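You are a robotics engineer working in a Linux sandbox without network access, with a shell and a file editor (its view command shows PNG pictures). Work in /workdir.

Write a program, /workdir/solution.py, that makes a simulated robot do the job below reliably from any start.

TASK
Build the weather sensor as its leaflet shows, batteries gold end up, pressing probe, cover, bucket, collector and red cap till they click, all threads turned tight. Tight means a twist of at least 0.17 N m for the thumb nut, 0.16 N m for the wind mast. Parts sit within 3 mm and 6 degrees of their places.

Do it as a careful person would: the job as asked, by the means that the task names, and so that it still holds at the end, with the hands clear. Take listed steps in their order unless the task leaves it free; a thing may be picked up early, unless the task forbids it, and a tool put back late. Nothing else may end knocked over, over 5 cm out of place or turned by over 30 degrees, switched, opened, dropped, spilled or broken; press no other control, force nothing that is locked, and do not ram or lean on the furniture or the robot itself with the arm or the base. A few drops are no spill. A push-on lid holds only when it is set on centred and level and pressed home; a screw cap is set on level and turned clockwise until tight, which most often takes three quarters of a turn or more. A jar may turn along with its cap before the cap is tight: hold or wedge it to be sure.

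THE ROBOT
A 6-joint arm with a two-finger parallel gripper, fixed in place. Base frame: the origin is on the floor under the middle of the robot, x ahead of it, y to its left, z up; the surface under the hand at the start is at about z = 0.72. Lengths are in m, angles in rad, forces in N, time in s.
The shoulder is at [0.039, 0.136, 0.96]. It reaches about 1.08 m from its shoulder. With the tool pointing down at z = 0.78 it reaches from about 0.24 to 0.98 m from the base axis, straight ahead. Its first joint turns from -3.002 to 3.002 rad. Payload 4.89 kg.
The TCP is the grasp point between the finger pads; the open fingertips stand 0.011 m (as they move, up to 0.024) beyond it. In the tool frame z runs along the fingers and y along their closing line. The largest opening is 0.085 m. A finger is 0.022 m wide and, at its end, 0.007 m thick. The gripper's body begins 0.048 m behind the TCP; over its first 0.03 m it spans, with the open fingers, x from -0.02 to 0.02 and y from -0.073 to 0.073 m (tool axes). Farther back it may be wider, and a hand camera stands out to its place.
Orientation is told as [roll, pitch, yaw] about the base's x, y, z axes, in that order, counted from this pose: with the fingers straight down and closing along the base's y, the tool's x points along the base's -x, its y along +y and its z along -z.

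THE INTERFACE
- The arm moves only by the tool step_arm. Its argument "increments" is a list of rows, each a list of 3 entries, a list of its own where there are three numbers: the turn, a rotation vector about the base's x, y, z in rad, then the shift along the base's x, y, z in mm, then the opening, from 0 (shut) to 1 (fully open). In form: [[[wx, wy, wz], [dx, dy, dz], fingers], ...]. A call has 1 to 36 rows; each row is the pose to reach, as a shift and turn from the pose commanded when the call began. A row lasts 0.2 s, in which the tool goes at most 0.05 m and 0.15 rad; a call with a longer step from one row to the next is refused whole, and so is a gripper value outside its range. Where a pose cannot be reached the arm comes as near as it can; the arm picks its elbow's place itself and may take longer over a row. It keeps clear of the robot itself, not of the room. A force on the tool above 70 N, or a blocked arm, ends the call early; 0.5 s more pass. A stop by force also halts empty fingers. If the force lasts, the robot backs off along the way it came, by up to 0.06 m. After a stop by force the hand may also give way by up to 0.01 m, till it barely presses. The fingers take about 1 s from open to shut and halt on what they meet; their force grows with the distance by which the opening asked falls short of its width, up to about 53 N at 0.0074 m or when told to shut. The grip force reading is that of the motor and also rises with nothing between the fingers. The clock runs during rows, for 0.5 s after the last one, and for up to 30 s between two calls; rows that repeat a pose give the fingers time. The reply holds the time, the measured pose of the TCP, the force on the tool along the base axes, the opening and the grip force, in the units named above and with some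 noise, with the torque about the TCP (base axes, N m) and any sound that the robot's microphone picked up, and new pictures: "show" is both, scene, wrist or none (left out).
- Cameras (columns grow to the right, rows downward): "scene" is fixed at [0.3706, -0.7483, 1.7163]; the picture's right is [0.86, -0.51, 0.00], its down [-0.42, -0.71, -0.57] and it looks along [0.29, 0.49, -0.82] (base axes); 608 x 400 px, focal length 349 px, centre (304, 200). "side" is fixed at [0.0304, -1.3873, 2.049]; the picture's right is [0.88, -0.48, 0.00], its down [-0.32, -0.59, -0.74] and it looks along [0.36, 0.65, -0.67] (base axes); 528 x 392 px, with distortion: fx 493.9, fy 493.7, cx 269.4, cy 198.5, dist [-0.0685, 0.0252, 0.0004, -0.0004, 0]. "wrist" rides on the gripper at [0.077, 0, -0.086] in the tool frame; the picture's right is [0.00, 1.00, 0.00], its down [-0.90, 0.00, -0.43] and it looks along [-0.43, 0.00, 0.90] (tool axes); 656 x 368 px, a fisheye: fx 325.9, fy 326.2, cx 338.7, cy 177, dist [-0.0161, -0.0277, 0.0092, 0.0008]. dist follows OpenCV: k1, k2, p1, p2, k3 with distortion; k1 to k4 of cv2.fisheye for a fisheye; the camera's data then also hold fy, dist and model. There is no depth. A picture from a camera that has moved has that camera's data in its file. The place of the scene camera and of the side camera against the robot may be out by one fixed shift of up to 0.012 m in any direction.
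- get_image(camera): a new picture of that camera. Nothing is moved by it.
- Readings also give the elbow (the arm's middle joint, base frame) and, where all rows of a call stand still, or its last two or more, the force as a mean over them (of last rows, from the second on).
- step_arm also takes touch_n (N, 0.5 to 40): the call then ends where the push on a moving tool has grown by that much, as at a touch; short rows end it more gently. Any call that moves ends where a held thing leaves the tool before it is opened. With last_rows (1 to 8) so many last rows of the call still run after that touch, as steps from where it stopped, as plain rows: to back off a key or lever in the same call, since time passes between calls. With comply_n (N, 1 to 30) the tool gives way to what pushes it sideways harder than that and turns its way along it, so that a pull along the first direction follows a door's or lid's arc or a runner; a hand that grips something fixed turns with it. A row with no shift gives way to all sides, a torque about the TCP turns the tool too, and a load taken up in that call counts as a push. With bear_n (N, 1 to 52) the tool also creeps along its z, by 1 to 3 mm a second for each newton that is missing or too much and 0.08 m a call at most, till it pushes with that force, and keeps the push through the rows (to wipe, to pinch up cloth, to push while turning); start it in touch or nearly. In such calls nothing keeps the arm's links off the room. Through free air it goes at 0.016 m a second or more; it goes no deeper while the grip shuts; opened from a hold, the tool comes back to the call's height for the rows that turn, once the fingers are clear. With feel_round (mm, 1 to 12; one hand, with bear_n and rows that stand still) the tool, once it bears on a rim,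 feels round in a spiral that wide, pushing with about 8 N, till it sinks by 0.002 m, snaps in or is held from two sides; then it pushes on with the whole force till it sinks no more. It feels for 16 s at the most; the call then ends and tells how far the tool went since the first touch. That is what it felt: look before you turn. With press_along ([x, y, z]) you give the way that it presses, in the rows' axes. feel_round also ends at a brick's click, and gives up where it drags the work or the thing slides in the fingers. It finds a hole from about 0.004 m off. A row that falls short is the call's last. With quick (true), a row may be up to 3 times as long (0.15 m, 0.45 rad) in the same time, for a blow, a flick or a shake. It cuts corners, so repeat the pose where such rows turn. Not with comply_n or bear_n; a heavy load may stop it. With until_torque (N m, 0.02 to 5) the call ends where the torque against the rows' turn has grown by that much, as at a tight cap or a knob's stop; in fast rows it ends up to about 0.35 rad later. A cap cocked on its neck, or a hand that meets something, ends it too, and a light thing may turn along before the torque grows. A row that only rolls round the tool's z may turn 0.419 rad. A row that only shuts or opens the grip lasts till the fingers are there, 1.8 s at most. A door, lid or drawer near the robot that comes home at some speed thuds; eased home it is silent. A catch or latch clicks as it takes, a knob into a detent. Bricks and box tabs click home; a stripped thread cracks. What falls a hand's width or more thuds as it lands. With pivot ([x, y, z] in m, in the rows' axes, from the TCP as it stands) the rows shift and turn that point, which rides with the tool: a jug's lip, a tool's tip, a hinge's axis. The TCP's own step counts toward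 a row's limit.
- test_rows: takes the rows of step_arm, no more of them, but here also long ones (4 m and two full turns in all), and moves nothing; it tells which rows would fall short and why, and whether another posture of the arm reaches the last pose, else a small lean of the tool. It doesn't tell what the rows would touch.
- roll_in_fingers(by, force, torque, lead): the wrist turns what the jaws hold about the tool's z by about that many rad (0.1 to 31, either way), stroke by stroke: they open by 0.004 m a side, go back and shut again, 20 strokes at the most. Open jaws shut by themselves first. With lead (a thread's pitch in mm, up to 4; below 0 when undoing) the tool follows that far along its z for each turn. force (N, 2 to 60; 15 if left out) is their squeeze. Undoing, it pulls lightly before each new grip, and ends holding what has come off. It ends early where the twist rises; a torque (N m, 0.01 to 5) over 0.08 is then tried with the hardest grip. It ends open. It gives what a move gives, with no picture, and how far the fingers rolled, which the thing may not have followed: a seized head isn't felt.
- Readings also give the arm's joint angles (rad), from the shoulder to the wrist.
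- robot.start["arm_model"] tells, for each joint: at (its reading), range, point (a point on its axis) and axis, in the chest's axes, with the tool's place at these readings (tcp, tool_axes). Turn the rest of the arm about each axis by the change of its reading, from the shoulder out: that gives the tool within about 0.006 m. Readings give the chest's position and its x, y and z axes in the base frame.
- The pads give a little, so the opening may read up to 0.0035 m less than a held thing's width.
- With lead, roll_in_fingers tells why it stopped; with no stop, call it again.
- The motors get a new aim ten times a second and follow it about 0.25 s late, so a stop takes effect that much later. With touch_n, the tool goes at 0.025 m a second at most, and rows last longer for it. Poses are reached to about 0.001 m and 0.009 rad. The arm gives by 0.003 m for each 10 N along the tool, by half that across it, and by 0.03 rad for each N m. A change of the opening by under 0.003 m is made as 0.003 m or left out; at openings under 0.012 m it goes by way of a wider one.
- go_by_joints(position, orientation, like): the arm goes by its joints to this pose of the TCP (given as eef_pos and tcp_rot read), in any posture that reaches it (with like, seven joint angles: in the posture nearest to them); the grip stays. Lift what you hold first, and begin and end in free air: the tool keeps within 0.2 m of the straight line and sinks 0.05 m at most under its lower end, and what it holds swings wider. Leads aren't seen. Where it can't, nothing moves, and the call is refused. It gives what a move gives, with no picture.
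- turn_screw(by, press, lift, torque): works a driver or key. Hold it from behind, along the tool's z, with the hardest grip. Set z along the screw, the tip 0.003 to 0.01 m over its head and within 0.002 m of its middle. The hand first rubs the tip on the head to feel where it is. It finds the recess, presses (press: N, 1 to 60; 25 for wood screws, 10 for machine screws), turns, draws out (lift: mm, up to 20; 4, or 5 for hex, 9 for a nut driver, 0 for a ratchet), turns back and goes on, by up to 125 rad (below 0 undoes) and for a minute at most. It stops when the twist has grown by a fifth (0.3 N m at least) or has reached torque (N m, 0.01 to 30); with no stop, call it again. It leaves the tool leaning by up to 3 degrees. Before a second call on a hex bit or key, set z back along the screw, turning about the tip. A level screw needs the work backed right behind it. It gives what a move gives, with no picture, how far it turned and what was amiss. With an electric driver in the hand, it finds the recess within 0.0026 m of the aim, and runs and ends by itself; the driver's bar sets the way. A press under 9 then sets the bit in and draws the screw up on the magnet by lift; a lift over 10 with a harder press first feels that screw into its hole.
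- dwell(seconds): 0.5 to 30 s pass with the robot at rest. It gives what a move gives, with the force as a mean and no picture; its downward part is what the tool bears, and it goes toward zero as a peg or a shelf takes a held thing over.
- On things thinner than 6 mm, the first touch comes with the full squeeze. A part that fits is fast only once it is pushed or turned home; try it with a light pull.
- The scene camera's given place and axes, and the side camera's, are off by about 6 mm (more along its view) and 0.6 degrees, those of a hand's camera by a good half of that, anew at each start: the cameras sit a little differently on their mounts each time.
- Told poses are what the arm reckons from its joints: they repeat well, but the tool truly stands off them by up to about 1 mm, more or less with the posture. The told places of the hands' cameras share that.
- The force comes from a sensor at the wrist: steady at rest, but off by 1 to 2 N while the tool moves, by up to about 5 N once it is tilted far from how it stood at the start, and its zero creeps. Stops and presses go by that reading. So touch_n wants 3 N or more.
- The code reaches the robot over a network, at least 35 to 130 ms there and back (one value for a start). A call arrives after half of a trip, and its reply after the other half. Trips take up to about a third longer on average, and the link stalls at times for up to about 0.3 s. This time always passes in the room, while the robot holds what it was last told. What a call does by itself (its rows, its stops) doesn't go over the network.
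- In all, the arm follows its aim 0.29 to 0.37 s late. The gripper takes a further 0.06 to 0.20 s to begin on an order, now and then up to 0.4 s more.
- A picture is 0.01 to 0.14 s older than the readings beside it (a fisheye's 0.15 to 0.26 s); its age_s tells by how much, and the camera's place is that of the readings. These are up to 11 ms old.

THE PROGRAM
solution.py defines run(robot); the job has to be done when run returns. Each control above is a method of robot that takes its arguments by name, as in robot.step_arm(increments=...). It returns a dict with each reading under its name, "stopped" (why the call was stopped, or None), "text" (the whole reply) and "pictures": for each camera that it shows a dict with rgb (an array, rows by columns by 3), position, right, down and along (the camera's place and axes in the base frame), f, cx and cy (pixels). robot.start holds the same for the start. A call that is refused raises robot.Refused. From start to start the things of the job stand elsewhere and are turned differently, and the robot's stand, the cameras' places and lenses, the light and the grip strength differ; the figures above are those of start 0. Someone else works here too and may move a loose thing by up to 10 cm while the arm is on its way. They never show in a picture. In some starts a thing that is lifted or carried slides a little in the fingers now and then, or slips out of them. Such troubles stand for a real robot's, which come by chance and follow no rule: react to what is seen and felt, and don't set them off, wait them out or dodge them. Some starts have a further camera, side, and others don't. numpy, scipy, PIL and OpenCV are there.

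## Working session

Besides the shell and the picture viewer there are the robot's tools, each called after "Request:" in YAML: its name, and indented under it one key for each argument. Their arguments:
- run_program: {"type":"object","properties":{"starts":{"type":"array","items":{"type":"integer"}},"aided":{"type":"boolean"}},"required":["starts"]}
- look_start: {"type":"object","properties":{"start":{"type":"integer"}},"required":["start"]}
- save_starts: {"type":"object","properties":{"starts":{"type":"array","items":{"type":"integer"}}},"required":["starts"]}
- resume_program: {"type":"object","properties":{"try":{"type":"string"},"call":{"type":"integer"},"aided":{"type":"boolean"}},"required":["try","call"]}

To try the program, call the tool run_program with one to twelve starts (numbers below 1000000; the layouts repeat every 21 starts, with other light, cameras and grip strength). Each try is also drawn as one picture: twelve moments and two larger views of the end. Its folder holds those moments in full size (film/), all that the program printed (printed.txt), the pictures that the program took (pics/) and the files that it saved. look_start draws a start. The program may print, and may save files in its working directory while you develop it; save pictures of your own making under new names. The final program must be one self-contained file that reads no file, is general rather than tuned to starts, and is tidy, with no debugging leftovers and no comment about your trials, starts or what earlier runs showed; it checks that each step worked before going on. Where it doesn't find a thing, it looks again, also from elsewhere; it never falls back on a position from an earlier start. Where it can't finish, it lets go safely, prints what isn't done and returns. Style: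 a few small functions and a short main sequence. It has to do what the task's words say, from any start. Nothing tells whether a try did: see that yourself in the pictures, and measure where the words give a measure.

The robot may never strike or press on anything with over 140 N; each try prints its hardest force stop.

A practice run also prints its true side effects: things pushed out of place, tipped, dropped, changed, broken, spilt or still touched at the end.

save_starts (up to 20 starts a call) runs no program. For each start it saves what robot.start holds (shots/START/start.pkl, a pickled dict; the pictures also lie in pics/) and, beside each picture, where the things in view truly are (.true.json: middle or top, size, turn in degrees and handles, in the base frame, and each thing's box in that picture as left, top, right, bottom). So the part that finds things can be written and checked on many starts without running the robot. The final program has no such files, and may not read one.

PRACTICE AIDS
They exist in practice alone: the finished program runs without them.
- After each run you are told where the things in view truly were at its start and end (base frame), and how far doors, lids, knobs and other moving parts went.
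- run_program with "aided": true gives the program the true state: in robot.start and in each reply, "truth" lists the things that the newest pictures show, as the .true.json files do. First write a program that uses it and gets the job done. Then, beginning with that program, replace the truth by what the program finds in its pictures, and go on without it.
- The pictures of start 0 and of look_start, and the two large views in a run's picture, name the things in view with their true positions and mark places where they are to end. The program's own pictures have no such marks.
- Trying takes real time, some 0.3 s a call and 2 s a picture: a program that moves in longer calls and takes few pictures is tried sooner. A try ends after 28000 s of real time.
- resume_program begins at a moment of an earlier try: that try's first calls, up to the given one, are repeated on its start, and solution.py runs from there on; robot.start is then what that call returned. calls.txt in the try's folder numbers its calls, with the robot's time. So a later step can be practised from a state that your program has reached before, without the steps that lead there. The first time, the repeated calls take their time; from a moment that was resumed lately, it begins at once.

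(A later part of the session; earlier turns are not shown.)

```bash
cd /workdir && wc -l src/*.py dev/*.py && cat src/a_geometry.py src/b_shapes.py
```

```text
   180 src/a_geometry.py
   125 src/b_shapes.py
   111 src/c_arm.py
   153 src/d_camera.py
   188 src/e_find.py
   330 src/f_plan.py
   112 src/g_look.py
   104 src/h_handle.py
   195 src/i_build.py
    44 dev/base.py
    10 dev/c1.py
    11 dev/crop.py
    23 dev/d1.py
    11 dev/d2.py
    85 dev/dimfit.py
    42 dev/dims.py
     7 dev/dry.py
    33 dev/e2.py
    33 dev/e3.py
    80 dev/e4.py
     8 dev/ed.py
    26 dev/f1.py
    58 dev/f2.py
    18 dev/fake.py
    19 dev/hand.py
     3 dev/hs.py
  1498 dev/lib.py
    10 dev/m10.py
    11 dev/m4.py
    11 dev/m5.py
    27 dev/m6.py
    22 dev/m7.py
     9 dev/m8.py
    21 dev/m9.py
    38 dev/p1.py
    12 dev/p2.py
     5 dev/s1.py
    28 dev/shape.py
    23 dev/showlog.py
    89 dev/spy.py
     1 dev/st.py
     6 dev/state.py
    14 dev/sv.py
    10 dev/t1.py
    13 dev/t2.py
    23 dev/viz.py
    40 dev/w0.py
     5 dev/w1.py
  3925 total
"""Builds the weather sensor of the leaflet.

Every thing is modelled as a few convex pieces. The models serve to find the things in the wrist
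camera's pictures, to measure their poses from their outlines, and to keep the arm clear of them.
"""
from contextlib import suppress
from functools import cache, cached_property
from itertools import groupby, islice, product
from typing import NamedTuple

import cv2
import numpy as np
from scipy.sparse.csgraph import dijkstra
from scipy.spatial import ConvexHull
from scipy.spatial.transform import Rotation

MM, DEG = 1e-3, np.pi / 180
X, Y, Z = np.eye(3)


class Trouble(Exception):
    """A step that did not work out."""


# ---------------------------------------------------------------- poses (4 x 4 matrices, metres)

def shift(*offset):
    pose = np.eye(4)
    pose[:3, 3] = np.ravel(offset)
    return pose


def turn(rotvec):
    pose = np.eye(4)
    pose[:3, :3] = cv2.Rodrigues(np.asarray(rotvec, float))[0]
    return pose


def inverse(pose):
    return np.linalg.inv(pose)


def carry(pose, points):
    return points @ pose[:3, :3].T + pose[:3, 3]


def nudge(pose, step):
    """The pose shifted by step[:3] and turned about its own origin by step[3:], in base axes."""
    moved = turn(step[3:]) @ pose
    moved[:3, 3] = pose[:3, 3] + step[:3]
    return moved


def gap(start, end):
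    """The step that nudges start to end."""
    rotvec = Rotation.from_matrix(end[:3, :3] @ start[:3, :3].T).as_rotvec()
    return np.r_[end[:3, 3] - start[:3, 3], rotvec]


def length(vectors):
    return np.linalg.norm(vectors, axis=-1)


def unit(vectors):
    return vectors / (length(vectors)[..., None] + 1e-12)


def angle_between(a, b):
    return np.arccos(np.clip(a @ b, -1, 1))


def plumb(axis):
    """The least turn that makes a direction point up."""
    return turn(unit(np.cross(axis, Z) + 1e-9 * X) * angle_between(axis, Z))


def depth_within(corners, spots):
    """How far spots of the plane lie within the convex hull of some corners (below 0: outside)."""
    hull = cv2.convexHull(np.float32(corners))
    return np.array([cv2.pointPolygonTest(hull, spot, True) for spot in spots.tolist()])


def raised(pose, height):
    return shift(0, 0, height) @ pose


def backed(tool, distance):
    return tool @ shift(0, 0, -distance)


# ---------------------------------------------------------------- solids

class Piece:
    """A convex solid of one colour, given by its corners in mm."""

    def __init__(self, colour, *corners):
        self.colour = colour
        self.points = np.vstack(corners) * MM
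        hull = ConvexHull(self.points)
        self.planes, self.volume = np.unique(hull.equations.round(7), axis=0), hull.volume
        self.middle = (self.points.min(0) + self.points.max(0)) / 2
        self.radius = length(self.points - self.middle).max()

    def entry(self, origin, rays):
        """How far each ray goes till it enters the piece (inf where it misses)."""
        depth = np.full(len(rays), np.inf)
        to = self.middle - origin
        near = np.flatnonzero(to @ to - np.maximum(rays @ to, 0) ** 2 < self.radius ** 2)
        if len(near):
            slope = rays[near] @ self.planes[:, :3].T + 1e-12
            cross = -(self.planes @ np.r_[origin, 1]) / slope
            enter = np.where(slope < 0, cross, 0).max(1)
            leave = np.where(slope > 0, cross, np.inf).min(1)
            depth[near] = np.where(enter < leave, enter, np.inf)
        return depth


class Body:
    """A shape (a list of pieces) at a pose."""

    def __init__(self, kind, pieces, pose):
        self.kind, self.pieces, self.pose = kind, pieces, pose

    def at(self, pose):
        return Body(self.kind, self.pieces, pose)

    @cached_property
    def corners(self):
        return [carry(self.pose, piece.points) for piece in self.pieces]

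    @cached_property
    def points(self):
        return np.vstack(self.corners)

    @cached_property
    def middle(self):
        return carry(self.pose, np.mean([piece.middle for piece in self.pieces], axis=0))

    @cached_property
    def core(self):
        """The lowest and highest coordinates of the biggest piece that has a colour of its own."""
        return self.bounds[np.argmax([piece.volume * (piece.colour != 'mixed') for piece in self.pieces])]

    @property
    def upright(self):
        return self.pose[2, 2] > 0.998

    @cached_property
    def solids(self):
        back = inverse(self.pose)
        return [(corners, piece.planes @ back) for corners, piece in zip(self.corners, self.pieces)]

    @cached_property
    def bounds(self):
        return np.array([(corners.min(0), corners.max(0)) for corners in self.corners])


def first_hit(origin, rays, bodies):
    """For each ray the number of the first piece on its way, among all pieces (-1 for none)."""
    depth, number, count = np.full(len(rays), np.inf), np.full(len(rays), -1), 0
    for body in bodies:
        start, along = carry(inverse(body.pose), origin), rays @ body.pose[:3, :3]
        for piece in body.pieces:
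            entry = piece.entry(start, along)
            closer = entry < depth
            depth[closer], number[closer] = entry[closer], count
            count += 1
    return number


def clearance(these, those, enough=0.02):
    """A lower bound of the distance between two groups of bodies, up to what is enough."""
    def beyond(a, b):
        return ((a[0] @ b[1][:, :3].T).min(0) + b[1][:, 3]).max()

    a, b = (np.vstack([body.bounds for body in group]) for group in (these, those))
    apart = np.maximum(a[:, None, 0] - b[None, :, 1], b[None, :, 0] - a[:, None, 1]).max(2)
    a, b = ([solid for body in group for solid in body.solids] for group in (these, those))
    return min([enough] + [max(apart[i, j], beyond(a[i], b[j]), beyond(b[j], a[i]))
                           for i, j in np.argwhere(apart < enough)])


# ---------------------------------------------------------------- shapes (mm, upright, foot at 0)

def oval(a, b, z, at=(0, 0), power=2.0, corners=40):
    angle = np.arange(corners) * 2 * np.pi / corners
    c, s = np.cos(angle), np.sin(angle)
    return np.c_[at[0] + a * np.sign(c) * abs(c) ** (2 / power),
                 at[1] + b * np.sign(s) * abs(s) ** (2 / power), np.full(corners, z)]


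def lathe(*profile, at=(0, 0), corners=32):
    """Corners of a round solid through (radius, height) pairs."""
    return np.vstack([oval(r, r, z, at, corners=corners) for r, z in profile])


def hole(radius, z, at=(0, 0), colour='hole'):
    """The mouth of a hole in a top face."""
    return Piece(colour, lathe((radius, z), (radius, z + 0.05), at=at, corners=24))


def both(value):
    return -value, value


def box(xs, ys, zs):
    return np.array(list(product(xs, ys, zs)), float)


def slab(x, y, zs, rounding):
    """Corners of a box with rounded edges."""
    core = box(both(x - rounding), both(y - rounding), (zs[0] + rounding, zs[1] - rounding))
    outward = np.sign(core - core.mean(0))[:, None] * unit(box((0, 1), (0, 1), (0, 1))[1:])
    return (core[:, None] + rounding * outward).reshape(-1, 3)


def dish(top):
    return Piece('white', oval(48, 28.1, 0, power=2.77), oval(48, 28.1, 6.7, power=2.77),
                 oval(43.7, 23.8, top, power=2.77))


def rotor_arm(angle):
    cup = lathe(*[(14.8 * np.cos(a), 14.8 * np.sin(a)) for a in (0, .4, .8, 1.2, 1.5)], corners=16)
    cup = carry(shift(50, 2.7, 17.3) @ turn(90 * DEG * X), cup)
    return [Piece('black', carry(turn(angle * Z), corners))
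            for corners in (box((0, 37), both(1.6), (15.7, 18.9)), cup)]


SHAPES = {
    'bracket': [Piece('grey', slab(195.1, 55.1, (1.7, 14.6), 3.8)),
                Piece('white', slab(190, 48, (6.6, 39.8), 4.2)),
                Piece('grey', lathe((11.9, 40), (11.9, 48), at=(-135, 0))),
                Piece('grey', box((-48, -22), both(32.9), (40, 65.4))),
                *[hole(7.7, 65.4, (-35, y)) for y in (-21, 0, 21)],
                Piece('grey', lathe((39.2, 40), (39.2, 45), (36.8, 48.8), at=(134.8, 0))),
                hole(33, 48.8, (134.8, 0), 'mixed'),
                Piece('mixed', lathe((5, 40), (5, 57), at=(37, 0))),
                *[Piece('mixed', lathe((3, 40), (3, 142), at=(x, 0))) for x in (-169, -101)]],
    'probe': [Piece('yellow', lathe((6.6, 0), (7.9, 1.7), (7.9, 34.2))),
              Piece('bronze', lathe((6.6, 34.2), (6.6, 52.4), (4.8, 54.4)))],
    'plate': [dish(11.3), hole(13.2, 11.3), hole(13.2, -0.05),
              *[Piece('white', lathe((6.5, 11.3), (6.5, 14.8), at=(x, 0))) for x in both(34)],
              *[hole(3.6, z, (x, 0)) for x in both(34) for z in (14.8, -0.05)]],
    'roof': [dish(13.7), Piece('navy', box(both(17.8), both(14.8), (13.7, 13.8))),
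             *[hole(3.6, z, (x, 0)) for x in both(34) for z in (13.7, -0.05)]],
    'nut': [Piece('black', lathe((8, 0), (12.3, 3.1), (12.3, 15.2))), hole(3.1, 15.2), hole(3.1, -0.05)],
    'battery': [Piece('green', lathe((6, 0), (7, 1.8), (7, 36.4))),
                Piece('yellow', lathe((7.1, 36.4), (7.1, 47.9))), hole(7.1, 47.9, colour='grey')],
    'cover': [Piece('grey', slab(36.7, 16.8, (0, 56.2), 2)), Piece('hole', box(both(34), both(14), (-0.05, 0)))],
    'bucket': [Piece('blue', box(both(26), both(11), (0, 8))), Piece('blue', box(both(1), both(11), (8, 26))),
               *[Piece('blue', box(both(26), ys, (8, 15.1)), box([0], ys, [27.1])) for ys in ((-11, -9), (9, 11))]],
    'collector': [Piece('white', lathe((43.1, 0), (42.9, 85.3), corners=56))],
    'guard': [Piece('black', lathe((38.8, 0), (38.8, 2.2))), Piece('black', lathe((7, 2.2), (7, 27)))],
    'mast': [Piece('grey', lathe((15, 0), (15, 21.8), (11, 28.5))),
             Piece('grey', lathe((11, 28.5), (11, 130))),
             Piece('mixed', lathe((5.5, 130), (5.5, 157))), Piece('mixed', lathe((3, 157), (3, 209)))],
    'vane': [Piece('black', lathe((10.9, 0), (10.9, 25.4))), hole(6.2, 25.4),
             Piece('black', box((-34.5, 42), both(2), (9, 15.8))),
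             Piece('yellow', carry(shift(0, 0, 12.4) @ turn(90 * DEG * Y),
                                   lathe((6.6, -34.5), (6.6, -52.4), (0.5, -68.5)))),
             Piece('red', box([42], both(1.5), (9.4, 15.4)), box((56, 83.6), both(1.5), (0.7, 24.1)))],
    'rotor': [Piece('black', lathe((10.6, 0), (10.6, 43.6))), hole(3.6, 43.6),
              *[piece for third in range(3) for piece in rotor_arm(120 * DEG * third)]],
    'cap': [Piece('red', lathe((8.8, 0), (8.8, 13), (3.9, 18.2)))],
    'block': [Piece('mixed', box(both(60), both(16.5), (0, 18))), *[hole(8, 18, (x, 0)) for x in (-43, 0, 43)]],
    'leaflet': [Piece('white', box(both(210), (0, 1), [0]), box(both(210), (150, 151), [285])),
                Piece('white', box(both(210), (3, 150), (0, 5)))],
    'table': [Piece('wood', box(both(2000), both(2000), (-50, 0)))],
    'stand': [Piece('black', box((-140, 165), (-225, 145), (0, 805))),
              Piece('black', lathe((45, 805), (45, 1600), at=(-95, -180), corners=12))],
}


# The turn in degrees after which a part looks the same again; round parts are tried every 15.
PERIODS = dict(plate=180, roof=180, cover=180, bucket=180, block=180, rotor=120, vane=360, bracket=360, leaflet=360)


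def thing(kind, pose=np.eye(4)):
    return Body(kind, SHAPES[kind], pose)


def tip(width):
    """How far the fingertips stand beyond the TCP at an opening."""
    return np.interp(width / MM, [25, 40, 56, 70, 85], [24, 22.6, 19.7, 16.2, 11.1]) * MM


@cache
def hand_shape(width):
    """The gripper in the tool frame at an opening in mm: fingers, links, body and camera."""
    def ys(side, inner, outer):
        return side * (width / 2 + inner), side * (width / 2 + outer)

    end = tip(width * MM) / MM
    return [*[Piece('hand', box(both(11), ys(side, 0, 7), [end]),
                    box(both(11), ys(side, 0, 14), (end - 16, end - 40))) for side in both(1)],
            *[Piece('hand', box(both(20), ys(side, 2, 31), (end - 58, end - 43)),
                    box(both(20), (side * 5, side * (63 + width / 8)), (-97, -70))) for side in both(1)],
            Piece('hand', box(both(20), both(38), (-80, -48))),
            Piece('hand', lathe((42, -295), (42, -110), (38, -78), corners=16)),
            Piece('hand', box((-62, 0), both(20), (-125, -78))),
            Piece('hand', box((64, 96), both(16), (-116, -88)), box([40], both(10), (-150, -120)))]


def hand(tool, width, pieces=slice(None)):
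    return Body('hand', hand_shape(round(width / MM))[pieces], tool)
```

```bash
cd /workdir && cat src/c_arm.py src/d_camera.py
```

```text
# ---------------------------------------------------------------- the arm

SHOULDER = np.array([0.06, 0, 0.96])
UPPER, FORE, SIDE, WRIST, FLANGE = 0.425, 0.392, 0.134, 0.1, 0.242
JOINT_LIMITS = np.array([(-2.6, -1.2, 0.14, 0.9, 0.4, -2.93), (2.6, 1.9, 2.75, 4.2, 2.7, 2.93)])
DOWN = np.diag([-1.0, 1, -1, 1])
FULL_OPENING = 0.0853
ROW = np.array([0.045, 0.135])
LINKS = [[Piece('arm', carry(turn(90 * DEG * X), lathe((65, -205), (65, -70), corners=12)),
                lathe((58, 0), (58, 480), at=(0, 138), corners=12))],
         [Piece('arm', lathe((60, -55), (45, 430), at=(0, 7), corners=12)),
          Piece('arm', carry(shift(0, 0, 392) @ turn(-90 * DEG * X), lathe((45, -60), (45, 130), corners=12)))],
         [Piece('arm', carry(shift(0, 134, 0) @ turn(90 * DEG * Y), lathe((45, -60), (45, 100), corners=12)))]]


def frames(joints):
    """The poses of upper arm, forearm, wrist and tool."""
    upper = shift(SHOULDER) @ turn(joints[0] * Z) @ turn(joints[1] * Y)
    fore = upper @ shift(0, 0, UPPER) @ turn(joints[2] * Y)
    wrist = fore @ shift(0, 0, FORE) @ turn(-joints[3] * Y)
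    flange = wrist @ shift(WRIST, SIDE, 0) @ turn((np.pi / 2 - joints[4]) * X) @ turn(-joints[5] * Z)
    return upper, fore, wrist, flange @ DOWN @ shift(0, 0, FLANGE)


def joints_for(tool):
    """The joint angles that put the tool at a pose with the elbow up, or None."""
    x, y, z = backed(tool, FLANGE)[:3, 3] - SHOULDER
    if np.hypot(x, y) < 1.5 * SIDE:
        return None
    swing = np.arctan2(y, x) - np.arcsin(SIDE / np.hypot(x, y))
    r = turn(-swing * Z) @ tool @ DOWN
    pitch, lean, roll = np.arctan2(r[0, 2], r[2, 2]), np.arccos(np.clip(-r[1, 2], -1, 1)), np.arctan2(r[1, 0], r[1, 1])
    out, up = np.sqrt(x * x + y * y - SIDE ** 2) - WRIST * np.cos(pitch), z + WRIST * np.sin(pitch)
    elbow = np.arccos(np.clip((out ** 2 + up ** 2 - UPPER ** 2 - FORE ** 2) / (2 * UPPER * FORE), -1, 1))
    lift = np.arctan2(out, up) - np.arctan2(FORE * np.sin(elbow), UPPER + FORE * np.cos(elbow))
    joints = np.array([swing, lift, elbow, lift + elbow - pitch, lean, -roll])
    return joints if np.all((JOINT_LIMITS[0] < joints) & (joints < JOINT_LIMITS[1])) else None


def sweep(start, end):
    """Joint angles from start to end, so close together that each makes one row."""
    count = 1
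    while True:
        way = np.linspace(start, end, count + 1)
        tools = [frames(joints)[3] for joints in way]
        longest = max((length(gap(a, b).reshape(2, 3)) / ROW).max() for a, b in zip(tools, tools[1:]))
        if longest <= 1:
            return list(way[1:])
        count = int(count * longest) + 1


def paced(poses, pace):
    """Poses along a chain of poses, so far apart that each makes a row of pace metres at most."""
    steps = [gap(a, b) for a, b in zip(poses, poses[1:])]
    rows = np.r_[0, np.cumsum([(length(step.reshape(2, 3)) / (pace, ROW[1])).max() + 1e-6 for step in steps])]
    places = np.interp(np.linspace(0, rows[-1], int(rows[-1]) + 2)[1:-1], rows, range(len(poses)))
    return [nudge(poses[int(place)], steps[int(place)] * (place % 1)) for place in places] + [poses[-1]]


class Arm:
    """Moves the robot and keeps track of the pose that it was last told."""

    def __init__(self, robot):
        self.robot, self.reading = robot, robot.start
        self.aim, self.asked, self.clicked = self.pose, FULL_OPENING, False

    @property
    def pose(self):
        pose = shift(self.reading['eef_pos'])
        pose[:3, :3] = Rotation.from_euler('xyz', self.reading['tcp_rot']).as_matrix()
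        return pose @ DOWN

    @property
    def joints(self):
        return np.delete(self.reading['joint angles'], 2)

    @property
    def width(self):
        return self.reading['opening']

    def note(self, reading):
        """Takes in the reply to a call that leaves the aim where the tool is."""
        self.reading = reading
        self.aim = self.pose
        return reading['text']

    def follow(self, poses, width=None, **options):
        """Runs through the poses, a row each. Returns why it stopped early, or None."""
        self.asked = self.asked if width is None else width
        fingers = float(np.clip(self.asked / FULL_OPENING, 0, 1))
        while poses:
            steps = [gap(self.aim, pose) for pose in poses[:36]]
            count = next((i for i, step in enumerate(steps) if length(step[3:]) > 2.9), len(steps))
            rows = [[step[3:].tolist(), (step[:3] / MM).tolist(), fingers] for step in steps[:count]]
            self.reading = self.robot.step_arm(increments=rows, **options)
            self.aim, poses = poses[count - 1], poses[count:]
            self.clicked |= 'snap' in self.reading['text']
            if self.reading['stopped'] or 'out of reach' in self.reading['text']:
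                self.note(self.reading)
                return self.reading['stopped'] or 'out of reach'
        if length(gap(self.aim, self.pose)[:3]) > 2.5 * MM and length(self.reading['wrist_force']) < 4:
            self.note(self.reading)
        return None

    def line(self, goal, pace=ROW[0], **options):
        return self.follow(paced([self.aim, goal], pace), **options)

    def grip(self, width):
        return self.follow([self.aim] * 2, width)


# ---------------------------------------------------------------- measuring by outlines

PALETTE = dict(wood=(128, 90, 56), white=(200, 192, 177), grey=(100, 100, 97), black=(37, 35, 32),
               green=(42, 72, 36), yellow=(190, 150, 42), red=(130, 42, 30), blue=(48, 92, 135),
               navy=(41, 45, 64), hole=(20, 18, 16), mixed=(140, 114, 84), shade=(58, 42, 28),
               bronze=(96, 78, 50))
CONTRAST = np.array([[0.2, 0.2, 0.2], [0.7, -0.7, 0], [0, 0.7, -0.7]], np.float32)
ON_TABLE = np.array([20 * MM, 20 * MM, 0, 0, 0, 20 * DEG])
PROPPED = np.array([10 * MM] * 3 + [15 * DEG] * 3)
IN_FINGERS = np.array([3 * MM, 1 * MM, 2 * MM, 0.3 * DEG, 4 * DEG, 4 * DEG])
MOUNTING = np.array([3 * MM] * 3 + [0.4 * DEG] * 3)


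def camera_pose(picture):
    pose = shift(picture['position'])
    pose[:3, :3] = Rotation.from_matrix(np.c_[picture['right'], picture['down'], picture['along']]).as_matrix()
    return pose


class View:
    """A picture of the wrist camera, with the hand that hides a part of it."""

    mount = None  # The camera's pose in the tool frame, the same for all views.

    def __init__(self, reading, tool):
        self.picture = picture = reading['pictures']['wrist']
        self.focal, self.centre = np.array([picture['f'], picture['fy']]), np.array([picture['cx'], picture['cy']])
        self.tool = tool
        self.hand = hand(tool, reading['opening'], slice(5))
        self.contrast = picture['rgb'].astype(np.float32) @ CONTRAST.T

    @property
    def pose(self):
        return self.tool @ View.mount

    def bend(self, angle):
        return np.polyval([*self.picture['dist'][::-1], 1], angle * angle)

    def pixels(self, points, pose=None):
        local = carry(inverse(self.pose if pose is None else pose), points)
        off_axis = np.hypot(local[..., 0], local[..., 1]) + 1e-12
        angle = np.minimum(np.arctan2(off_axis, local[..., 2]), 1.4)
        return local[..., :2] * (angle * self.bend(angle) / off_axis)[..., None] * self.focal + self.centre

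    def rays(self, pixels):
        flat = (pixels - self.centre) / self.focal
        angle = length(flat)
        for _ in range(5):
            angle = length(flat) / self.bend(angle)
        return np.c_[unit(flat) * np.sin(angle)[:, None], np.cos(angle)] @ self.pose[:3, :3].T

    def shows(self, pixels):
        size = np.array(self.contrast.shape[1::-1])
        return np.all((pixels > 4) & (pixels < size - 5), -1) & (length((pixels - self.centre) / self.focal) < 0.9)

    def pieces_at(self, pixels, bodies):
        """The number and the colour of the piece that each pixel should show."""
        bodies = [*bodies, self.hand]
        number = first_hit(self.pose[:3, 3], self.rays(pixels), bodies)
        return number, np.array([piece.colour for body in bodies for piece in body.pieces] + ['wood'])[number]

    def patch(self, body):
        """Pixels spread over the box around a body, and how many of the picture's each stands for."""
        spots = self.pixels(body.points)
        stride = 1 + int(np.ptp(spots, axis=0).max() / 40)
        (left, top), (right, bottom) = np.int32([spots.min(0), spots.max(0) + 1])
        pixels = np.mgrid[left:right:stride, top:bottom:stride].reshape(2, -1).T
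        return pixels[self.shows(pixels)], stride ** 2


def silhouette(view, corners):
    """Points on the outline of a convex piece, their pixels, and the outward normals there."""
    sight = corners - view.pose[:3, 3]
    along = unit(sight.mean(0))
    across = unit(np.cross(along, [0.3, 0.5, 0.8]))
    flat = sight @ np.c_[across, np.cross(along, across)] / (sight @ along)[:, None]
    ring = cv2.convexHull((1000 * flat).astype(np.float32), returnPoints=False).ravel()
    ring = np.r_[ring, ring[0]]
    walked = np.r_[0, np.cumsum(length(np.diff(unit(sight[ring]), axis=0)))] * view.focal[0]
    stops = np.arange(1.0, walked[-1], 2.5)
    points, ahead = (np.transpose([np.interp(stops + extra, walked, axis) for axis in corners[ring].T])
                     for extra in (0, 0.01))
    pixels = view.pixels(points)
    return points, pixels, unit(view.pixels(ahead) - pixels)[:, ::-1] * (1, -1)


def outline(view, body, others):
    """The visible outline of a body: points, pixels, normals and the step in colour across it."""
    parts = [silhouette(view, corners) for corners in body.corners]
    own = np.concatenate([np.full(len(part[0]), number) for number, part in enumerate(parts)])
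    points, pixels, normals = (np.vstack(column) for column in zip(*parts))
    (number, inside), (_, outside), (_, beyond) = (
        view.pieces_at(pixels + out * normals, [body, *others]) for out in (-0.4, 0.4, 2.5))
    keep = ((number == own) & (inside != outside) & (outside == beyond) & (inside != 'mixed')
            & (outside != 'hand') & view.shows(pixels))
    step = np.array([np.subtract(PALETTE[a], PALETTE[b]) for a, b in zip(inside[keep], outside[keep])])
    return points[keep], pixels[keep], normals[keep], unit(step.reshape(-1, 3) @ CONTRAST.T)


def edge_offsets(view, pixels, normals, steps, reach):
    """How far along each normal the picture has its edge (nan where it has none)."""
    way = np.arange(-reach - 2, reach + 2.01, 0.5)
    at = (pixels[:, None] + way[:, None] * normals[:, None]).astype(np.float32)
    profile = np.einsum('nsc,nc->ns', cv2.remap(view.contrast, at, None, cv2.INTER_LINEAR), steps)
    drop, way = profile[:, :-5] + profile[:, 1:-4] - profile[:, 4:-1] - profile[:, 5:], way[:-5] + 1.25
    best = np.argmax((drop * np.exp(-0.5 * (way / reach) ** 2))[:, 1:-1], 1) + 1
    before, peak, after = (drop[np.arange(len(best)), best + k] for k in (-1, 0, 1))
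    offset = way[best] + 0.25 * (after - before) / np.maximum(2 * peak - before - after, 1e-6)
    return np.where(peak >= np.maximum(np.maximum(before, after), 8), offset, np.nan)


def fit(body, views, others, play=ON_TABLE, frame=None, reaches=(10, 7, 4, 2, 2), mounting=0 * MOUNTING):
    """Moves a body till its outline lies on the pictures' edges; returns it and the share that does.

    play is how far it may be off along and about the axes of frame; mounting the same for the camera.
    """
    frame = shift(body.middle) if frame is None else frame
    spread, first, mount = np.r_[play, mounting], body.pose, View.mount
    free, state = np.flatnonzero(spread), np.zeros(12)

    def placed(state):
        steps = (state * spread).reshape(2, 6)
        return frame @ nudge(np.eye(4), steps[0]) @ inverse(frame) @ first, mount @ nudge(np.eye(4), steps[1])

    def misses(state):
        pose, camera = placed(state)
        return np.concatenate([np.sum((view.pixels(carry(pose, points), view.tool @ camera) - edges) * normals, 1)
                               for view, points, edges, normals in found])

    for reach in reaches:
        found = []
        for view in views:
            points, pixels, normals, steps = outline(view, body, others)
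            if len(points):
                edges = pixels + edge_offsets(view, pixels, normals, steps, reach)[:, None] * normals
                found.append((view, carry(inverse(placed(state)[0]), points), edges, normals))
        if not found:
            return body, 0.0
        miss = misses(state)
        seen = np.isfinite(miss)
        slopes = np.array([(misses(state + 1e-3 * np.eye(12)[i]) - miss)[seen] / 1e-3 for i in free])
        change = np.zeros(len(free))
        for _ in range(8):
            weights = 1 / (1 + ((miss[seen] + change @ slopes) / (0.25 * reach)) ** 2) ** 2
            change = -np.linalg.solve((slopes * weights) @ slopes.T + np.eye(len(free)),
                                      (slopes * weights) @ miss[seen] + state[free])
        state[free] += change
        pose, View.mount = placed(state)
        spin = 0 if body.kind in PERIODS else gap(pose, first)[3:] @ pose[:3, 2]
        body = body.at(pose @ turn(spin * Z))
    return body, np.sum(abs(misses(state)) < 1) / (len(miss) + 10)
```

```bash
cd /workdir && cat src/e_find.py
```

```text
# ---------------------------------------------------------------- finding things on the table

ALIKE = dict(hole='black', bronze='mixed')
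HUES = [colour for colour in PALETTE if colour not in ALIKE]
HUE_OF = {colour: ALIKE.get(colour, colour) for colour in PALETTE}
SHADED = {('white', 'grey'): 0.7, ('grey', 'black'): 0.4, ('green', 'black'): 0.2, ('black', 'shade'): 0.7,
          ('mixed', 'grey'): 1.0, ('mixed', 'white'): 0.5, ('wood', 'shade'): 0.4, ('wood', 'mixed'): 0.3}
SURE, LIKELY = 0.95, 0.3
CELL = 3 * MM
GRID = np.stack(np.meshgrid(np.arange(-0.2, 1.35, CELL), np.arange(-1.1, 1.1, CELL)), -1)

# The ways that a part can lie besides upright, as turns in degrees about its x and y.
SIDE_REST, UPSIDE_DOWN = (0, 90), (180, 0)
RESTS = dict(probe=[SIDE_REST], plate=[UPSIDE_DOWN], roof=[UPSIDE_DOWN], nut=[SIDE_REST, UPSIDE_DOWN],
             battery=[SIDE_REST], cover=[(90, 0), SIDE_REST, UPSIDE_DOWN], bucket=[(90, 0)],
             collector=[SIDE_REST], mast=[(0, 91.8)], rotor=[UPSIDE_DOWN], cap=[SIDE_REST])


def tones(rgb):
    """Red against green, green against blue, and brightness, all as logarithms."""
    return np.log(np.float32(rgb) + 8) @ np.float32([[1, 0, 1 / 3], [-1, 1, 1 / 3], [0, -1, 1 / 3]])


def colour_shares(views):
    """How likely each pixel of each view shows each hue. The table's wood sets the white balance."""
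    pictures = [tones(cv2.GaussianBlur(view.picture['rgb'], (3, 3), 0)) for view in views]
    samples = np.array(pictures)[:, ::4, ::4].reshape(-1, 3)
    samples = samples[samples[:, 2] > np.median(samples[:, 2]) - 0.6]
    warmth = samples[:, :2].sum(1)
    wood = np.median(samples[warmth > np.percentile(warmth, 88)], 0)
    for _ in range(3):
        wood = np.median(samples[length((samples - wood)[:, :2]) < 0.15], 0)
    hues = tones([PALETTE[hue] for hue in HUES]) - tones(PALETTE['wood'])
    shading = np.float32([[SHADED.get((hue, seen), hue == seen) for hue in HUES] for seen in HUES])
    for picture in pictures:
        picture -= wood
        wooden = np.float32(length(picture[..., :2]) < 0.15)
        light, weight = (cv2.blur(layer, (91, 91)) for layer in (picture[..., 2] * wooden, wooden))
        picture[..., 2] -= light / (weight + 0.02)
        likely = (1 + (((picture[:, :, None] - hues) / np.float32([0.12, 0.15, 0.3])) ** 2).sum(-1) / 4) ** -4
        yield likely / likely.sum(-1, keepdims=True) @ shading


def clear_sight(view):
    """The pixels of a view that the hand leaves free."""
    height, width = view.contrast.shape[:2]
    pixels = np.stack(np.meshgrid(np.arange(width), np.arange(height)), -1)[2::4, 2::4]
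    free = view.shows(pixels) & (view.pieces_at(pixels.reshape(-1, 2), [])[0] < 0).reshape(pixels.shape[:2])
    return cv2.resize(cv2.erode(np.float32(free), None), (width, height))


def laid(body, spot, level):
    """A body moved so that it rests on the table with its middle over a spot."""
    return body.at(shift(*spot - body.middle[:2], level - body.points[:, 2].min()) @ body.pose)


def attitudes(model, level):
    """A thing in every way that it may lie around the base's axis, with its rest and its heading."""
    for rest in [(0, 0), *RESTS.get(model.kind, [])]:
        period = PERIODS.get(model.kind, 1) if rest in ((0, 0), UPSIDE_DOWN) else 360
        for yaw in range(0, period, 5 if np.ptp(model.points, axis=0).max() > 0.15 else 15):
            yield (rest, yaw), laid(model.at(turn(yaw * DEG * Z) @ turn(np.r_[rest, 0] * DEG)), np.zeros(2), level)


def templates(body):
    """The height at which a body is best told by its colours, and a filter for each patch of one hue."""
    low, high = body.core[:, 2]
    half = int(abs(body.points[:, :2]).max() / CELL) + 5
    drawing = np.zeros((2 * half + 1, 2 * half + 1), np.uint8)
    for piece, corners in zip(body.pieces, body.corners):
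        hue = HUE_OF[piece.colour]
        if hue != 'mixed' and corners[:, 2].min() < (high + low) / 2 + 8 * MM and corners[:, 2].max() > low:
            hull = cv2.convexHull(np.int32(16 * (corners[:, :2] / CELL + half)))
            cv2.fillConvexPoly(drawing, hull, 1 + HUES.index(hue), shift=4)
    inside = np.uint8(drawing > 0)
    ring = cv2.dilate(inside, None, iterations=3) - cv2.dilate(inside, None)
    filters = []
    for hue in range(len(HUES)):
        count, labels = cv2.connectedComponents(np.uint8(drawing == 1 + hue))
        filters += [(hue, patch / patch.sum() - 0.6 * ring / ring.sum())
                    for label in range(1, count) if (patch := labels == label).sum() > 0.19 * inside.sum()]
    return (low + high) / 2, filters


def varied(peaks, labels):
    """The numbers of the best attitudes: a few of each rest, and at most two of about the same heading."""
    chosen = []
    for number in np.argsort(-peaks)[:np.sum(peaks > 0.6 * peaks.max())]:
        rest, yaw = labels[number]
        turns = [abs((labels[i][1] - yaw + 180) % 360 - 180) for i in chosen if labels[i][0] == rest]
        if len(turns) < 6 and sum(degrees < 40 for degrees in turns) < 2:
            chosen.append(number)
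    return chosen


def hollowness(views, body, others):
    """How much darker than the rest of a body its opening is; 0.5 where no view shows the opening."""
    darkness = []
    for view in views:
        pixels, _ = view.patch(body)
        number, colours = view.pieces_at(pixels, [body, *others])
        own, light = (number >= 0) & (number < len(body.pieces)), view.contrast[pixels[:, 1], pixels[:, 0], 0]
        opening, rest = light[own & (colours == 'hole')], light[own & (colours != 'hole')]
        if len(opening) > max(0.15 * len(rest), 30) and len(rest):
            darkness.append(1 - np.percentile(opening, 20) / np.median(rest))
    return max(darkness, default=0.5)


class Survey:
    """Views of the table from several sides, laid over each other."""

    def __init__(self, views, level, edge=None):
        self.views, self.level, self.layers = views, level, {}
        self.shares = [np.dstack([shares, np.ones_like(shares[..., 0])]) * clear_sight(view)[..., None]
                       for view, shares in zip(views, colour_shares(views))]
        self.edge = self.table_edge() if edge is None else edge

    def layer(self, height):
        """For each hue, the share of the views that show it at each spot of a level plane."""
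        step = round((height - self.level) / (6 * MM))
        if step not in self.layers:
            points = np.dstack([GRID, np.full(GRID.shape[:2], self.level + step * 6 * MM)])
            total = 0
            for view, shares in zip(self.views, self.shares):
                weight = np.float32(np.sum((points - view.pose[:3, 3]) ** 2, -1, keepdims=True) ** -2)
                total += weight * cv2.remap(shares, np.float32(view.pixels(points)), None, cv2.INTER_LINEAR)
            self.layers[step] = np.moveaxis(total[..., :-1] / (total[..., -1:] + 1), -1, 0).copy()
        return self.layers[step]

    def table_edge(self):
        wood = cv2.morphologyEx(np.uint8(self.layer(self.level)[0] > 0.6), cv2.MORPH_OPEN, np.ones((9, 9)))
        _, labels, stats, _ = cv2.connectedComponentsWithStats(wood)
        return cv2.convexHull(np.float32(GRID[labels == 1 + np.argmax(stats[1:, cv2.CC_STAT_AREA])]))[:, 0]

    def best_views(self, body, others):
        """The views that show most of a body's outline."""
        near = sorted(self.views, key=lambda view: length(view.pose[:3, 3] - body.middle))[:12]
        near = [view for view in near if view.shows(view.pixels(body.points)).any()]
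        return sorted(near, key=lambda view: -len(outline(view, body, others)[0]))[:5]

    def agreement(self, body, others):
        """How much better the colours in the views are explained with a body than without it."""
        gain, count = 0, 20
        for view, shares in zip(self.views, self.shares):
            if view.shows(view.pixels(body.points)).any():
                pixels, weight = view.patch(body)
                (number, colours), (_, without) = (view.pieces_at(pixels, group) for group in ([body, *others], others))
                own = (number >= 0) & (number < len(body.pieces))
                seen = shares[pixels[own, 1], pixels[own, 0], :-1] * weight
                for sign, names in ((1, colours[own]), (-1, without[own])):
                    gain += sign * np.sum(seen * (np.array([HUE_OF.get(name, name) for name in names])[:, None] == HUES))
                count += own.sum() * weight
        return gain / count

    def matches(self, model, count, known):
        """The likeliest things like the model besides the known ones, as (merit, body), the best first."""
        labels, bodies = zip(*attitudes(model, self.level))
        free = 1 - cv2.dilate(covered([corners for body in known for corners in body.corners]), None, iterations=3)
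        scores = np.array([np.min([cv2.filter2D(self.layer(height)[hue] * free, -1, kernel)
                                   for hue, kernel in filters], 0) for height, filters in map(templates, bodies)])
        scores *= cv2.erode(covered([self.edge]), None, iterations=3)
        found, sure = [], []
        while len(sure) < count and len(found) < count + 5 and scores.max() > 0.05:
            near = length(GRID - GRID.reshape(-1, 2)[scores.max(0).argmax()]) < 0.03
            peaks, spots = scores[:, near].max(1), GRID[near][scores[:, near].argmax(1)]
            leads = [laid(bodies[i], spots[i], self.level) for i in varied(peaks, labels)]
            found.append(max((self.verify(lead, known + sure) for lead in leads), key=lambda match: match[0]))
            sure = [body for merit, body in found if merit > SURE]
            scores *= 1 - cv2.dilate(covered([found[-1][1].points, leads[0].points]), None, iterations=3)
        return sorted(found, key=lambda match: -match[0])

    def verify(self, body, known):
        """Fits a body to the views; returns its merit and the fitted body."""
        others = [other for other in known if clearance([body], [other], 0.15) < 0.15]
        body, share = fit(body, self.best_views(body, others), others, reaches=(7, 4, 2))
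        overlaps = any(clearance([body], [other]) < -5 * MM for other in others)
        astray = depth_within(self.edge, body.middle[None, :2])[0] < 0
        return share + self.agreement(body, others) - overlaps - astray, body


def covered(groups):
    """The spots of the grid that lie under the convex hull of any group of corners."""
    mask = np.zeros(GRID.shape[:2], np.float32)
    for corners in groups:
        cv2.fillConvexPoly(mask, cv2.convexHull(np.int32(np.rint((corners[:, :2] - GRID[0, 0]) / CELL))), 1)
    return mask
```

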